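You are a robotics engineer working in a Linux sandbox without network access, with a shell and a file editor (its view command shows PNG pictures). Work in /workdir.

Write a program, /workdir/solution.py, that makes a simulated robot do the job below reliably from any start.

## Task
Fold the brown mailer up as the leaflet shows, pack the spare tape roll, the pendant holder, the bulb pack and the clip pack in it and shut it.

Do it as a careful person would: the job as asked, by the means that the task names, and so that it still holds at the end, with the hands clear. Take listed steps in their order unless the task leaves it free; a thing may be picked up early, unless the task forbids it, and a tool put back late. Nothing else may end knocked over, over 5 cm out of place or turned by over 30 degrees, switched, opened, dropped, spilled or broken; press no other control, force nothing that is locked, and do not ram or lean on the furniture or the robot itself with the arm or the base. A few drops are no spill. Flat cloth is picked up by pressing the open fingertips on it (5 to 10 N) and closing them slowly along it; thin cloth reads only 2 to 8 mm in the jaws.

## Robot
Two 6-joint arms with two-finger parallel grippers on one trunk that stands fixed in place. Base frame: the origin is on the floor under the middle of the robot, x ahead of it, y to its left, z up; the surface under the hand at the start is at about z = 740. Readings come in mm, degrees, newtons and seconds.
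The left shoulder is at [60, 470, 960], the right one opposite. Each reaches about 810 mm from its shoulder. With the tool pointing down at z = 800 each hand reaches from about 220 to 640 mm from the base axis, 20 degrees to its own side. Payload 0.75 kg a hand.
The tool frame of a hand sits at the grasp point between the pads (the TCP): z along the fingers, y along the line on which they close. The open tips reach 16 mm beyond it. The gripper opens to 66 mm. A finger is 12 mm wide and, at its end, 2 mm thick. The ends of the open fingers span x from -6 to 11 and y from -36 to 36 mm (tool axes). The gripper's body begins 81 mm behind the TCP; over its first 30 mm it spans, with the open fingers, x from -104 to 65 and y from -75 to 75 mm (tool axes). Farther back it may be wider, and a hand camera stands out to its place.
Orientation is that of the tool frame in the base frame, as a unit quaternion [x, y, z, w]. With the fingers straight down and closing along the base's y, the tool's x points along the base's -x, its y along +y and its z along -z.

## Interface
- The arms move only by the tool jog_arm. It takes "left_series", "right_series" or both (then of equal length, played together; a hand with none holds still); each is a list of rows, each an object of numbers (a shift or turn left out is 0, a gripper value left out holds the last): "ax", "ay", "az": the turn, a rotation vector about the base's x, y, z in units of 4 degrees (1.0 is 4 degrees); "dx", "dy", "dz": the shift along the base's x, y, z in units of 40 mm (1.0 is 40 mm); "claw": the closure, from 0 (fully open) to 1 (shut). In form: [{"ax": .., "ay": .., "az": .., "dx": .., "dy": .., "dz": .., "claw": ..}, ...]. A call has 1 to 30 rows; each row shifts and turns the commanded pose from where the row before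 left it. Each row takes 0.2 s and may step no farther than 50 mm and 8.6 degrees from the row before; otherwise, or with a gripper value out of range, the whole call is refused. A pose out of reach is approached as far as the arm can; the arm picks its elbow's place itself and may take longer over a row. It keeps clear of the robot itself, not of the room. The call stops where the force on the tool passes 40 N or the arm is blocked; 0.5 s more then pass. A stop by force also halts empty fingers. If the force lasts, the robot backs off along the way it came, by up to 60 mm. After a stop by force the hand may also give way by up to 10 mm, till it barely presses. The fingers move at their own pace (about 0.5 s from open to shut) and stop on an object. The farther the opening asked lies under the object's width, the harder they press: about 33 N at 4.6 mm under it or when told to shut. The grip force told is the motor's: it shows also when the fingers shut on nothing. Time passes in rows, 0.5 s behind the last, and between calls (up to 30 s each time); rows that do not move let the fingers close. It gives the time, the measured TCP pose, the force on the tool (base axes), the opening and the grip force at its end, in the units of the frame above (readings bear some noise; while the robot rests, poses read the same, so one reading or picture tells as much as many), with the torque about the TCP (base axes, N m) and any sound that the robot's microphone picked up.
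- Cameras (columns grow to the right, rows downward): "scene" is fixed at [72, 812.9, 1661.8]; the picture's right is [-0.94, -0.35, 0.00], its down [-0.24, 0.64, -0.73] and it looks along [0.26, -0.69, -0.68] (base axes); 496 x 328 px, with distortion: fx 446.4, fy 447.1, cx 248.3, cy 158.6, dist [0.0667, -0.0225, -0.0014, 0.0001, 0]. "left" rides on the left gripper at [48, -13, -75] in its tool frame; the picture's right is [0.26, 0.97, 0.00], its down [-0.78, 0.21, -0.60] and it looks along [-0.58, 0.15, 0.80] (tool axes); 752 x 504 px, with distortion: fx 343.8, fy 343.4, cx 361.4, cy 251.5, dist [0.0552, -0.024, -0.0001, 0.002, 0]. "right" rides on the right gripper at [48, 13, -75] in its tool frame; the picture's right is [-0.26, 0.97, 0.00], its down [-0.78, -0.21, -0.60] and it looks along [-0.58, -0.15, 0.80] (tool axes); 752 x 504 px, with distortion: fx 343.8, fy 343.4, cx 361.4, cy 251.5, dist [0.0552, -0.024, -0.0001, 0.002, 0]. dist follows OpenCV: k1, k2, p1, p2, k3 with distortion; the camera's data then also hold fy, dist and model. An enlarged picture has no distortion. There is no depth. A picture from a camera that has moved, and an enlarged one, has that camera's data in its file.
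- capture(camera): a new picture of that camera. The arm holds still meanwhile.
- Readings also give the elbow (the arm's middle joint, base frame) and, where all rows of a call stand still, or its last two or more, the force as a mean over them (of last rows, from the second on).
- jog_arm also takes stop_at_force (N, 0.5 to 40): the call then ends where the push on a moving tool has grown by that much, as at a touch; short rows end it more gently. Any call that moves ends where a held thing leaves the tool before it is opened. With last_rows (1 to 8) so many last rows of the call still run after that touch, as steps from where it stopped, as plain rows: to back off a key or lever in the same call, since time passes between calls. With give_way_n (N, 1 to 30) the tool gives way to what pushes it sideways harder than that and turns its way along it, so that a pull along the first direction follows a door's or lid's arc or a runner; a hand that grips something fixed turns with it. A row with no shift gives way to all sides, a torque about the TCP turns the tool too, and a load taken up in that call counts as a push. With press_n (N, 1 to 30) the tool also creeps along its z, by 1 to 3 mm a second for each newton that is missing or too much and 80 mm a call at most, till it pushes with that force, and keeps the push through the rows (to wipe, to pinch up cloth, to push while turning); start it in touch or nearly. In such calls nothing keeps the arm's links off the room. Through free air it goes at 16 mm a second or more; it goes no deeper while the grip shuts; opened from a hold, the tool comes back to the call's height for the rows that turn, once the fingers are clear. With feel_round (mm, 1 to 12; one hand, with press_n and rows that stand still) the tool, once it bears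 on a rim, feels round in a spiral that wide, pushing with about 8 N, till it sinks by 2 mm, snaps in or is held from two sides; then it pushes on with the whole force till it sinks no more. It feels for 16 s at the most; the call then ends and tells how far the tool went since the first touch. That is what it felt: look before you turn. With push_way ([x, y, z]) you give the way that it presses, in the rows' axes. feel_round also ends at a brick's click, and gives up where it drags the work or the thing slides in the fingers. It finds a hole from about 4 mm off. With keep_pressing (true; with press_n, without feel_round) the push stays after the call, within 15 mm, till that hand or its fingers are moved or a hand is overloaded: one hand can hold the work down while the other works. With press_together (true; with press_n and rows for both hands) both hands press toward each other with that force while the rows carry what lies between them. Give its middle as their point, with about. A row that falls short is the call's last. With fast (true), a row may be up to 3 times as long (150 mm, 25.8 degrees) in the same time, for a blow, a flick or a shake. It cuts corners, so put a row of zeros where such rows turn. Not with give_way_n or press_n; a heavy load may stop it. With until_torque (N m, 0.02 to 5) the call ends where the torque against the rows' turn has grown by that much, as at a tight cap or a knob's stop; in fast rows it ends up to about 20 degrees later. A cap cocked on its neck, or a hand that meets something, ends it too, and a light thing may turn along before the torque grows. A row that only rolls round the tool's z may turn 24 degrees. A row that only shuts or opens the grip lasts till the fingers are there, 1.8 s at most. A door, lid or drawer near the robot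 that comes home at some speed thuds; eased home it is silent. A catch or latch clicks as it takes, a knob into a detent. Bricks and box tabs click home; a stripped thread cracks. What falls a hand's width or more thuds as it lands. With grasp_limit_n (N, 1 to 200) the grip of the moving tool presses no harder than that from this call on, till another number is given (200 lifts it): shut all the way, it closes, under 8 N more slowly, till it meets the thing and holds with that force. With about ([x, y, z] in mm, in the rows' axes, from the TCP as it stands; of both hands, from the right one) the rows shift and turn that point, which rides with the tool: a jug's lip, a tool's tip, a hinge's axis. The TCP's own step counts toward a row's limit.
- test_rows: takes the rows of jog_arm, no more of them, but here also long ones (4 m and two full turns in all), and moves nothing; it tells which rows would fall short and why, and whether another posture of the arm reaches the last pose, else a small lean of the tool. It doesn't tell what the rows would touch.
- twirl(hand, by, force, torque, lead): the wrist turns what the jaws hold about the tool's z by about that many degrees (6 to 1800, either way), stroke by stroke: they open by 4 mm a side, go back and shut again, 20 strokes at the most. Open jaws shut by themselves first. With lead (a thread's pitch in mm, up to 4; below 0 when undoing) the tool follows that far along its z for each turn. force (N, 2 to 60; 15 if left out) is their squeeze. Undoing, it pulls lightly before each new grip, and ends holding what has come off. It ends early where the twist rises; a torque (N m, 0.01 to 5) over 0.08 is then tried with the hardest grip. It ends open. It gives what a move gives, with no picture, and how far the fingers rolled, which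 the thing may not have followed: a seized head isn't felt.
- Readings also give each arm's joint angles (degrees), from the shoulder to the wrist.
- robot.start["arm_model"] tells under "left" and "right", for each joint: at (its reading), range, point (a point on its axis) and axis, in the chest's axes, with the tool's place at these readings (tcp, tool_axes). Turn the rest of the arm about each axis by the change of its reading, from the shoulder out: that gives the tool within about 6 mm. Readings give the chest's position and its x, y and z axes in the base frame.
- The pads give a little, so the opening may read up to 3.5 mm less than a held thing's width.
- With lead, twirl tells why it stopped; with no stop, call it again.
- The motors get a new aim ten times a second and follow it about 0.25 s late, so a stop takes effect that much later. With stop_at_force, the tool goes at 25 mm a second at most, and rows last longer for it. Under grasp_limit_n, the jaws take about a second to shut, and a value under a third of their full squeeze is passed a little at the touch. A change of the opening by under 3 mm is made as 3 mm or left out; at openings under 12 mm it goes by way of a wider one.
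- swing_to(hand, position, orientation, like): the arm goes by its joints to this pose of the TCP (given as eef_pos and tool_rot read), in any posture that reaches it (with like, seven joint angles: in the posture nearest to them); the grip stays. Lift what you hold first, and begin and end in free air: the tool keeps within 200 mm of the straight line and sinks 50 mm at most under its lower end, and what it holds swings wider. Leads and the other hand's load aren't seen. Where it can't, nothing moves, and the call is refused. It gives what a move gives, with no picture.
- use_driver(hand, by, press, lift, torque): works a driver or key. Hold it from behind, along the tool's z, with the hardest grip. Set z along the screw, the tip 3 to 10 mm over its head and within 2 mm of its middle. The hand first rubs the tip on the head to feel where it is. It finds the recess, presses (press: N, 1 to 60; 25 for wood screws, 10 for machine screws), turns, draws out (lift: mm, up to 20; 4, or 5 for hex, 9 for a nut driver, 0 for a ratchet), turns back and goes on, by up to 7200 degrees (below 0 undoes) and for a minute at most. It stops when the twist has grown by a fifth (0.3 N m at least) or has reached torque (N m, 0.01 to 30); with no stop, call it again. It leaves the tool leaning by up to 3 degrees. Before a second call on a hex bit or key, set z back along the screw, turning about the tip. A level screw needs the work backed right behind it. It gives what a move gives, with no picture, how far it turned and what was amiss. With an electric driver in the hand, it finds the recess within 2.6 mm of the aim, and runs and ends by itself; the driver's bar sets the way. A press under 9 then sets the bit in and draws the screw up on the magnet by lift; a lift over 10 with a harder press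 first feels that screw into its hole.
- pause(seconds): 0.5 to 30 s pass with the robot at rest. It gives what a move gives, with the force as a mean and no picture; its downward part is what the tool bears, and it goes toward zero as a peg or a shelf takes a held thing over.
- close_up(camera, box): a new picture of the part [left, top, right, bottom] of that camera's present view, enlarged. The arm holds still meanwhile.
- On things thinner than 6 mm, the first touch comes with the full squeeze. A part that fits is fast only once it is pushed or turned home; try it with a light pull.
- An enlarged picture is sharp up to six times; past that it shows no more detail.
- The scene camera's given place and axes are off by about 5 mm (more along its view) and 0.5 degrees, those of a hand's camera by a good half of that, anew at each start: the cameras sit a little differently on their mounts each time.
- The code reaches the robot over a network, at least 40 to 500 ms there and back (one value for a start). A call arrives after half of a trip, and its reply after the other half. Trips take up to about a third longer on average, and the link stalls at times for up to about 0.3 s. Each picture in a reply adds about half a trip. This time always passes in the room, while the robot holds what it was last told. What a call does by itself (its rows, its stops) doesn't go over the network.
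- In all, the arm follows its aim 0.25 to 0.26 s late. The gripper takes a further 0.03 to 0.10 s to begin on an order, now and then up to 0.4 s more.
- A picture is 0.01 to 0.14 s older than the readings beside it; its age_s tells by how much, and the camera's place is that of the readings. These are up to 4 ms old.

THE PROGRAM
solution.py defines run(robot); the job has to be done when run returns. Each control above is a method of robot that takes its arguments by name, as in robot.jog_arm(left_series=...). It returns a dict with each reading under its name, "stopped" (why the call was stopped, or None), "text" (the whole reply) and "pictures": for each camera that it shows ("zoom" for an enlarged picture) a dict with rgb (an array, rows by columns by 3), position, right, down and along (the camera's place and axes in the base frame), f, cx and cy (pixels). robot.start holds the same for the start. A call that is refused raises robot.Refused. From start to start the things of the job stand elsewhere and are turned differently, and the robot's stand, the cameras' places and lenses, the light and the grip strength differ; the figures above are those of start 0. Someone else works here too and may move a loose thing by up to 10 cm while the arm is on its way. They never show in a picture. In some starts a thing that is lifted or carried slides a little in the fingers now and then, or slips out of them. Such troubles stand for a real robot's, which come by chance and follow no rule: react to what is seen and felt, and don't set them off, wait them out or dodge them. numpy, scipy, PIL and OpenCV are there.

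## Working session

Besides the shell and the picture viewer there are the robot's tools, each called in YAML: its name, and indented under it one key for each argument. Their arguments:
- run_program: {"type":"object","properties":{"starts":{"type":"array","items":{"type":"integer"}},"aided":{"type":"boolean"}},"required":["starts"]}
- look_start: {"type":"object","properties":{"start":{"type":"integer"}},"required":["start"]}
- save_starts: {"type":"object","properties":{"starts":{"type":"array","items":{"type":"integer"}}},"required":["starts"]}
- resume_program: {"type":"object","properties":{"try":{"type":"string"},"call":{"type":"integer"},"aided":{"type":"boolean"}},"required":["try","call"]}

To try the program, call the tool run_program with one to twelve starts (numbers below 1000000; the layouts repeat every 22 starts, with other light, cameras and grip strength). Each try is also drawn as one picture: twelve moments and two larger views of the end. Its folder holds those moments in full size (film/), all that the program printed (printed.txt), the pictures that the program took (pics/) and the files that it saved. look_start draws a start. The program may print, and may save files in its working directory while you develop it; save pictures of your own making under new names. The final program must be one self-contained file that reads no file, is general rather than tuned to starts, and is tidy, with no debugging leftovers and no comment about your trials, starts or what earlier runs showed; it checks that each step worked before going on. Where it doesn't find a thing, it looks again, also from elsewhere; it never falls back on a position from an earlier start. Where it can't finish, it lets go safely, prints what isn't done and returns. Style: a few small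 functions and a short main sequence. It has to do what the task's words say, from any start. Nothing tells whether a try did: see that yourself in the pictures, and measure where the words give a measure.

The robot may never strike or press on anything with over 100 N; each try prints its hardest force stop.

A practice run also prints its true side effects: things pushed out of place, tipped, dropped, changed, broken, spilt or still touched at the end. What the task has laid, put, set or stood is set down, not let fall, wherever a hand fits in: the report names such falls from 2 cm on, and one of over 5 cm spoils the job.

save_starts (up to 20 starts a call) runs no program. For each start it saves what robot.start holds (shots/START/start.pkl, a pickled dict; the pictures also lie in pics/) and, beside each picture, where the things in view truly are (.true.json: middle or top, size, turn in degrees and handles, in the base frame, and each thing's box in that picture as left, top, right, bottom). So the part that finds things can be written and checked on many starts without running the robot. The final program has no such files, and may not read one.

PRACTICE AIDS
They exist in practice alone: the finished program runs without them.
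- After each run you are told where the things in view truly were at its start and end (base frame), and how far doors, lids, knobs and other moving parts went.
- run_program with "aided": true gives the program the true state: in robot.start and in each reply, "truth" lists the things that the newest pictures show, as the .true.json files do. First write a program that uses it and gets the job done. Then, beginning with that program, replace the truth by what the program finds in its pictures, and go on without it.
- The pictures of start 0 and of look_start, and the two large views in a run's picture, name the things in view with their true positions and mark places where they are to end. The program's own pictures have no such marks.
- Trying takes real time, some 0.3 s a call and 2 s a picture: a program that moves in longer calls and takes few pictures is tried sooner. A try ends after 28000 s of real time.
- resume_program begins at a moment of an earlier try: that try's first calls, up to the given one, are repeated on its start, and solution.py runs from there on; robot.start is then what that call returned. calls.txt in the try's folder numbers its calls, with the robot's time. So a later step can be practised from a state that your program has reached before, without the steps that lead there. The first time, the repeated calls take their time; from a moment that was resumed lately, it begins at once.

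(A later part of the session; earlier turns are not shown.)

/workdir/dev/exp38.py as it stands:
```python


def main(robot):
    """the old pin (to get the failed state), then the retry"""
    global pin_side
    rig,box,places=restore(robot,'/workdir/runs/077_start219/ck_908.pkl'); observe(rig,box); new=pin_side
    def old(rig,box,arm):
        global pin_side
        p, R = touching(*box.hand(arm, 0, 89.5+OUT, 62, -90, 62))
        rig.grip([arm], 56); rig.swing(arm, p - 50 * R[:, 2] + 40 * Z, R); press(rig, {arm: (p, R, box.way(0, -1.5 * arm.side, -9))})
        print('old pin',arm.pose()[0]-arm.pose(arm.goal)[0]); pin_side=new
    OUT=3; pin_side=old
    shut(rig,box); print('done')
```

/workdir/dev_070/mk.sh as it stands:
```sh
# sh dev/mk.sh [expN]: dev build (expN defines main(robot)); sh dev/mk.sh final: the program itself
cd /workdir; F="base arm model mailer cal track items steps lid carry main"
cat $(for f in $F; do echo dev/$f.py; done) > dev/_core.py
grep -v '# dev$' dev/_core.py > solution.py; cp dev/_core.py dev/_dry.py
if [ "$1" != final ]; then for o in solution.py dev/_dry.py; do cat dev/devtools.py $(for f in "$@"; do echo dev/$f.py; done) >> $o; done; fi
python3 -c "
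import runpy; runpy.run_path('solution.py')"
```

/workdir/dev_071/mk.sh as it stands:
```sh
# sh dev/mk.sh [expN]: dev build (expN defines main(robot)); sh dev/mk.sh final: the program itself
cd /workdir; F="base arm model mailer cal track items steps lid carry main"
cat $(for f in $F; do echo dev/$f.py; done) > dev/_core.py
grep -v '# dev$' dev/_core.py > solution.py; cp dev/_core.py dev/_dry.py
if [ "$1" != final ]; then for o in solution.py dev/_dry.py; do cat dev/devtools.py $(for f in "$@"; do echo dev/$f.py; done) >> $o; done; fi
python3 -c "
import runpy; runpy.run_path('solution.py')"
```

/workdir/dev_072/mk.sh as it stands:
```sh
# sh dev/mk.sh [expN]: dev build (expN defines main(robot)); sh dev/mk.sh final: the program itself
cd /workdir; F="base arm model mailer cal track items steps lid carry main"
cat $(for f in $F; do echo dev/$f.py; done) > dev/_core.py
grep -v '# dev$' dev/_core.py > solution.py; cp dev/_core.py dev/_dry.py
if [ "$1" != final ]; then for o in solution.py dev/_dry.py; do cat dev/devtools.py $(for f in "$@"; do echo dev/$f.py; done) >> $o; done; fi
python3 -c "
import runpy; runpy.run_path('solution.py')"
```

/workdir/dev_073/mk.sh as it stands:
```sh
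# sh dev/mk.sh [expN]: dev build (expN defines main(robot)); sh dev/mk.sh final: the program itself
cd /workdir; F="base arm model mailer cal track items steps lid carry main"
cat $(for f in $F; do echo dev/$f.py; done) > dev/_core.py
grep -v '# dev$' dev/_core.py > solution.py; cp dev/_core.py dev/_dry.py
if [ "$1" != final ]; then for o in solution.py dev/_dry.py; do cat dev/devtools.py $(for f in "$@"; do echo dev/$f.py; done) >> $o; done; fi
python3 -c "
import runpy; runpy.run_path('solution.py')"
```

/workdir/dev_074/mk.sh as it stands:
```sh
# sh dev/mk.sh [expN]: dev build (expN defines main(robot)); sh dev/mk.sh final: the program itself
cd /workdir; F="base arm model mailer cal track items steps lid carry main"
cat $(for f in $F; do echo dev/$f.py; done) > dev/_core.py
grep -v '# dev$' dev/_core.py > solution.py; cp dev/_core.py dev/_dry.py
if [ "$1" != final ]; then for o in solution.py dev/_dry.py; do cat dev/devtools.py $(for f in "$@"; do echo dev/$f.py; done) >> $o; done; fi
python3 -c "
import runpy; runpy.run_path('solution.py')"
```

resume_program:
  try: "077_start219"
  call: 908
  aided: true

```text
start 219: the program ran to its end; ended at 1443 s after 35 calls; force stops 0; side effects: none; picture: runs/079_start219/film.png
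truly, at the start (base frame, mm): brown mailer middle [332.0, 23.0, 741.0], turned -88.0 degrees; spare tape roll middle [372.0, 321.0, 748.0], turned 73.0 degrees; brown mailer inside top [336.0, 23.0, 743.0], turned -88.0 degrees; pendant holder middle [460.0, 289.0, 756.0], turned -75.0 degrees; bulb pack middle [328.0, -321.0, 755.0], turned -71.0 degrees; clip pack middle [422.0, -297.0, 751.0], turned -90.0 degrees; brown mailer left outer wall middle [328.0, 145.0, 741.0], turned to -0.0 degrees (shut 90.0, open 0.0); brown mailer left wall top middle [327.0, 178.0, 741.0], turned to 0.0 degrees (shut 90.0, open 0.0); brown mailer left inner wall middle [326.0, 209.0, 741.0], turned to 0.0 degrees (shut 90.0, open 0.0); brown mailer left front ear middle [244.0, 135.0, 741.0], turned to -0.0 degrees (shut 90.0, open 0.0); brown mailer left back ear middle [413.0, 140.0, 741.0], turned to 0.0 degrees (shut 90.0, open 0.0); brown mailer front wall middle [247.0, 20.0, 741.0], turned to 0.0 degrees (shut 90.0, open 0.0); brown mailer back wall middle [418.0, 25.0, 741.0], turned to -0.0 degrees (shut 90.0, open 0.0); brown mailer left lid wing middle [499.0, 131.0, 741.0], turned to 0.0 degrees (shut 90.0, open 0.0); brown mailer right wall top middle [337.0, -132.0, 741.0], turned to 0.0 degrees (shut 90.0, open 0.0); brown mailer right inner wall middle [338.0, -164.0, 741.0], turned to 0.0 degrees (shut 90.0, open 0.0)
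truly, at the end (base frame, mm): brown mailer right wall top middle [389.0, -98.0, 799.0], turned to 92.1 degrees (shut 90.0, open 0.0); brown mailer left wall top middle [385.0, 82.0, 800.0], turned to 86.8 degrees (shut 90.0, open 0.0); brown mailer right outer wall middle [389.0, -102.0, 771.0], turned to 89.5 degrees (shut 90.0, open 0.0); brown mailer left outer wall middle [385.0, 86.0, 771.0], turned to 89.5 degrees (shut 90.0, open 0.0); brown mailer right inner wall middle [389.0, -94.0, 771.0], turned to 87.2 degrees (shut 90.0, open 0.0); brown mailer left inner wall middle [385.0, 78.0, 771.0], turned to 92.5 degrees (shut 90.0, open 0.0); brown mailer left lid wing middle [386.0, 72.0, 776.0], turned to 95.6 degrees (shut 90.0, open 0.0)
truly, parts that move: brown mailer left outer wall turns from 90 (shut) to 0 (open) degrees: -0 at the start, -0.6 to 90.4 on the way, 89.5 at the end; brown mailer left wall top turns from 90 (shut) to 0 (open) degrees: 0 at the start, 0 to 98.4 on the way, 86.8 at the end; brown mailer left inner wall turns from 90 (shut) to 0 (open) degrees: 0 at the start, 0 to 109.7 on the way, 92.5 at the end; brown mailer left front ear turns from 90 (shut) to 0 (open) degrees: -0 at the start, -76.5 to 169.9 on the way, 89.5 at the end; brown mailer left back ear turns from 90 (shut) to 0 (open) degrees: 0 at the start, -78.8 to 161.7 on the way, 89.5 at the end; brown mailer front wall turns from 90 (shut) to 0 (open) degrees: 0 at the start, 0 to 162 on the way, 89.2 at the end; brown mailer back wall turns from 90 (shut) to 0 (open) degrees: -0 at the start, -0 to 162.7 on the way, 91.2 at the end; brown mailer left lid wing turns from 90 (shut) to 0 (open) degrees: 0 at the start, 0 to 172 on the way, 95.6 at the end
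943 done
```

```bash
cd /workdir; cut -c1-220 runs/079_start219/dev.txt; python3 dev/lg.py 079 219 908 945 l lid tuck | grep "press\|old"; python3 dev/lg.py 079 219 908 945 r lid tuck | grep "shut_lid\|lift"; grep -n "def pin_side" -A12 dev/lid.py; grep -n "spin" dev/arm.py
```

```text
916 main 2 862 [383  -1   1] e [-3.2  6.3  0.5] fearL=85(90) innerR=94(87) bearR=95(90) fearR=96(90)
921 old pin [-2.7  0.3 -1.8]
943 shut 2 824 [385   0   2] e [-2.1  8.3  1. ] lid=93 tuck=85(88) fearL=83(90) innerR=94(87) bearR=95(90) fearR=96(90)
943 done
917 old:1817 jog 1 [329,431,261] lag [-1,1,1] op 55.4 F [4,-1,0] M[387,-7]1t0 
918 old:1817 swi 0 [379,136,129] lag [49,-294,-131] op 55.4 F [1,0,2] M[387,-7]1t0 lid=-0 tuck=58 
919 press:909 jog 5 [381,92,73] lag [0,0,-1] op 55.4 F [-1,2,-1] M[387,-7]1t0 lid=-0 tuck=58 
920 press:910 jog 3 [381,91,74] lag [0,0,0] op 55.4 F [0,0,-1] M[387,-7]1t0 lid=-0 tuck=58 
921 press:911 jog 4 [379,92,63] lag [-2,0,-2] op 55.4 F [-2,4,19] M[387,-7]1t0 lid=-0 tuck=58 
922 shut_lid:1313 jog 1 [328,-433,261] lag [-2,-3,1] op 20.2 F [5,2,2] M[387,-7]1t0 lid=-0 tuck=58 
923 shut_lid:1315 swi 0 [447,52,229] lag [117,482,-31] op 20.2 F [-6,-7,0] M[387,-7]1t0 lid=-0 tuck=58 
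924 shut_lid:1316 jog 4 [446,52,186] lag [-1,1,1] op 20.2 F [5,6,1] M[387,-7]1t0 lid=-0 tuck=58 
925 shut_lid:1317 jog 3 [447,50,185] lag [0,-1,0] op 20.2 F [-4,-3,-2] M[387,-7]1t0 lid=-0 tuck=58 
926 shut_lid:1318 jog 17 [348,48,131] lag [-4,-1,2] op 20.6 F [2,2,3] M[387,-7]1t0 lid=50 tuck=59 
927 shut_lid:1321 jog 3 [345,50,119] lag [-3,2,3] op 55.8 F [1,1,5] M[387,-7]1t0 lid=50 tuck=60 
928 shut_lid:1321 jog 8 [356,48,99] lag [2,0,3] op 38.4 F [-2,0,4] M[387,-7]1t0 lid=59 tuck=112 
929 shut_lid:1321 jog 5 [350,47,76] lag [4,-2,3] op 40.5 F [0,1,6] M[387,-8]1t0 lid=70 tuck=110 
930 shut_lid:1321 jog 12 [335,47,87] lag [4,-1,4] op 55.9 F [-2,-6,3] M[387,-8]1t0 lid=73 tuck=101 
931 shut_lid:1321 jog 2 [329,46,70] lag [0,-2,-2] op 55.8 F [2,1,4] M[387,-8]1t0 lid=85 tuck=94 
932 shut_lid:1321 jog 3 [328,44,61] lag [1,-4,3] op 55.3 F [-2,-4,12] M[387,-8]1t0 lid=91 tuck=88 
933 lift:865 jog 6 [326,49,129] lag [-2,2,-1] op 55.4 F [4,7,0] M[387,-8]1t0 lid=91 tuck=88 
62:def pin_side(rig, box, arm):
63-    """Holds the mailer down by the top of a side wall, with the blunt corners of both fingertips."""
64-    (p, R), out = touching(*box.hand(arm, 0, 89.5, 62, -90, 62)), box.way(0, arm.side)
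65-    rig.grip([arm], 56)
66-    rig.swing(arm, p - 50 * R[:, 2] + 40 * Z, R)
67-    press(rig, {arm: (p, R, -1.5 * out - 9 * Z)})
68-    if (arm.pose()[0] - arm.pose(arm.goal)[0]) @ (out - Z) > 3.5:   # they are sliding over the outer edge
69-        lift(rig, arm, to=76)
70-        press(rig, {arm: (p - 3 * out, R, -1.5 * out - 9 * Z)})
71-    arm.follows(10, 'the fingers have slipped off the side wall')
72-
73-
74-def shut_lid(rig, box, arm, v=50):
88:        """In rows. Where the wrist is nearly straight its joints spin, and the arm only follows short rows."""
90:        turn, spin = np.degrees(np.linalg.norm(logr(R1 @ R0.T))), np.abs(b - a)[:6].max()
91:        return max(np.linalg.norm(p1 - p0) / 48, turn / 8.3, spin / 12)
```

```bash
cd /workdir; sed -i 's/OUT=3;/OUT=5.5;/' dev/exp38.py; sh dev/mk.sh exp38; tail -3 solution.py
```

```text
        print('old pin',arm.pose()[0]-arm.pose(arm.goal)[0]); pin_side=new
    OUT=5.5; pin_side=old
    shut(rig,box); print('done')
```

resume_program:
  try: "077_start219"
  call: 908
  aided: true

```text
start 219: the program ran to its end; ended at 1498 s after 71 calls; force stops 0; side effects: none; picture: runs/080_start219/film.png
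truly, at the start (base frame, mm): brown mailer middle [332.0, 23.0, 741.0], turned -88.0 degrees; spare tape roll middle [372.0, 321.0, 748.0], turned 73.0 degrees; brown mailer inside top [336.0, 23.0, 743.0], turned -88.0 degrees; pendant holder middle [460.0, 289.0, 756.0], turned -75.0 degrees; bulb pack middle [328.0, -321.0, 755.0], turned -71.0 degrees; clip pack middle [422.0, -297.0, 751.0], turned -90.0 degrees; brown mailer left outer wall middle [328.0, 145.0, 741.0], turned to -0.0 degrees (shut 90.0, open 0.0); brown mailer left wall top middle [327.0, 178.0, 741.0], turned to 0.0 degrees (shut 90.0, open 0.0); brown mailer left inner wall middle [326.0, 209.0, 741.0], turned to 0.0 degrees (shut 90.0, open 0.0); brown mailer left front ear middle [244.0, 135.0, 741.0], turned to -0.0 degrees (shut 90.0, open 0.0); brown mailer left back ear middle [413.0, 140.0, 741.0], turned to 0.0 degrees (shut 90.0, open 0.0); brown mailer front wall middle [247.0, 20.0, 741.0], turned to 0.0 degrees (shut 90.0, open 0.0); brown mailer back wall middle [418.0, 25.0, 741.0], turned to -0.0 degrees (shut 90.0, open 0.0); brown mailer left lid wing middle [499.0, 131.0, 741.0], turned to 0.0 degrees (shut 90.0, open 0.0); brown mailer right wall top middle [337.0, -132.0, 741.0], turned to 0.0 degrees (shut 90.0, open 0.0); brown mailer right inner wall middle [338.0, -164.0, 741.0], turned to 0.0 degrees (shut 90.0, open 0.0)
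truly, at the end (base frame, mm): brown mailer right wall top middle [400.0, -107.0, 799.0], turned to 92.0 degrees (shut 90.0, open 0.0); brown mailer right outer wall middle [400.0, -110.0, 771.0], turned to 89.5 degrees (shut 90.0, open 0.0); brown mailer left wall top middle [398.0, 73.0, 800.0], turned to 86.9 degrees (shut 90.0, open 0.0); brown mailer right inner wall middle [400.0, -103.0, 771.0], turned to 87.2 degrees (shut 90.0, open 0.0); brown mailer left outer wall middle [398.0, 77.0, 771.0], turned to 89.5 degrees (shut 90.0, open 0.0); brown mailer left inner wall middle [398.0, 70.0, 771.0], turned to 92.4 degrees (shut 90.0, open 0.0); brown mailer left lid wing middle [399.0, 63.0, 776.0], turned to 95.5 degrees (shut 90.0, open 0.0)
truly, parts that move: brown mailer left outer wall turns from 90 (shut) to 0 (open) degrees: -0 at the start, -0 to 90.4 on the way, 89.5 at the end; brown mailer left wall top turns from 90 (shut) to 0 (open) degrees: 0 at the start, 0 to 86.9 on the way, 86.9 at the end; brown mailer left inner wall turns from 90 (shut) to 0 (open) degrees: 0 at the start, 0 to 92.4 on the way, 92.4 at the end; brown mailer left front ear turns from 90 (shut) to 0 (open) degrees: -0 at the start, -0 to -0 on the way, -0 at the end; brown mailer left back ear turns from 90 (shut) to 0 (open) degrees: 0 at the start, 0 to 0 on the way, 0 at the end; brown mailer front wall turns from 90 (shut) to 0 (open) degrees: 0 at the start, 0 to 90.8 on the way, 89.2 at the end; brown mailer back wall turns from 90 (shut) to 0 (open) degrees: -0 at the start, -0 to 91.3 on the way, 90.9 at the end; brown mailer left lid wing turns from 90 (shut) to 0 (open) degrees: 0 at the start, 0 to 95.7 on the way, 95.5 at the end
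979 done
```

```bash
cd /workdir && tail -40 runs/080_start219/dev.txt
```

```text
916 main 2 823 [383   1   2] e [-3.7  8.3  0.7] innerR=95(87)
922 old pin [ -9.7   4.9 -16.7]
946 shut 2 616 [396  -7   2] e [-2.8  8.4  0.8] lid=50 tuck=46 innerR=95(87)
979 shut 2 872 [397  -7   2] e [-2.4  9.5  1.1] lid=93 tuck=83(88) innerR=95(87) fearR=96(90)
979 done
```

```bash
cd /workdir && ls dev && cat dev/mk.sh && wc -l dev/{base,arm,model,mailer,cal,track,items,steps,lid,carry,main}.py
```

```text
_core.py
_dry.py
ang.py
arm.py
base.py
bench.py
cal.py
calib.py
cam.py
carry.py
clear.py
count.py
devtools.py
ed.py
end.py
errfit.py
exp1.py
exp10.py
exp11.py
exp12.py
exp13.py
exp14.py
exp15.py
exp16.py
exp17.py
exp18.py
exp19.py
exp2.py
exp20.py
exp21.py
exp22.py
exp23.py
exp24.py
exp25.py
exp26.py
exp27.py
exp28.py
exp29.py
exp3.py
exp30.py
exp31.py
exp32.py
exp33.py
exp34.py
exp35.py
exp36.py
exp37.py
exp38.py
exp4.py
exp5.py
exp6.py
exp7.py
exp8.py
exp9.py
ext.py
fake.py
fric.py
geo0.py
ids.py
ins.py
items.py
lg.py
lid.py
m.py
mailer.py
main.py
mk.sh
model.py
mont.py
off.py
proof.py
q1.py
q2.py
q3.py
rect.py
s.sh
scan.py
seat.py
shut.py
sing.py
steps.py
stiff.py
stiff2.py
tb.py
ti.py
ti2.py
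ti3.py
ti4.py
ti5.py
tipfit.py
top.py
track.py
tt.py
views.py
vt.py
wing.py
# sh dev/mk.sh [expN]: dev build (expN defines main(robot)); sh dev/mk.sh final: the program itself
cd /workdir; F="base arm model mailer cal track items steps lid carry main"
cat $(for f in $F; do echo dev/$f.py; done) > dev/_core.py
grep -v '# dev$' dev/_core.py > solution.py; cp dev/_core.py dev/_dry.py
if [ "$1" != final ]; then for o in solution.py dev/_dry.py; do cat dev/devtools.py $(for f in "$@"; do echo dev/$f.py; done) >> $o; done; fi
python3 -c "
import runpy; runpy.run_path('solution.py')"
  134 dev/base.py
  238 dev/arm.py
   46 dev/model.py
   39 dev/mailer.py
  114 dev/cal.py
  176 dev/track.py
   94 dev/items.py
  385 dev/steps.py
  104 dev/lid.py
  116 dev/carry.py
  292 dev/main.py
 1738 total
```

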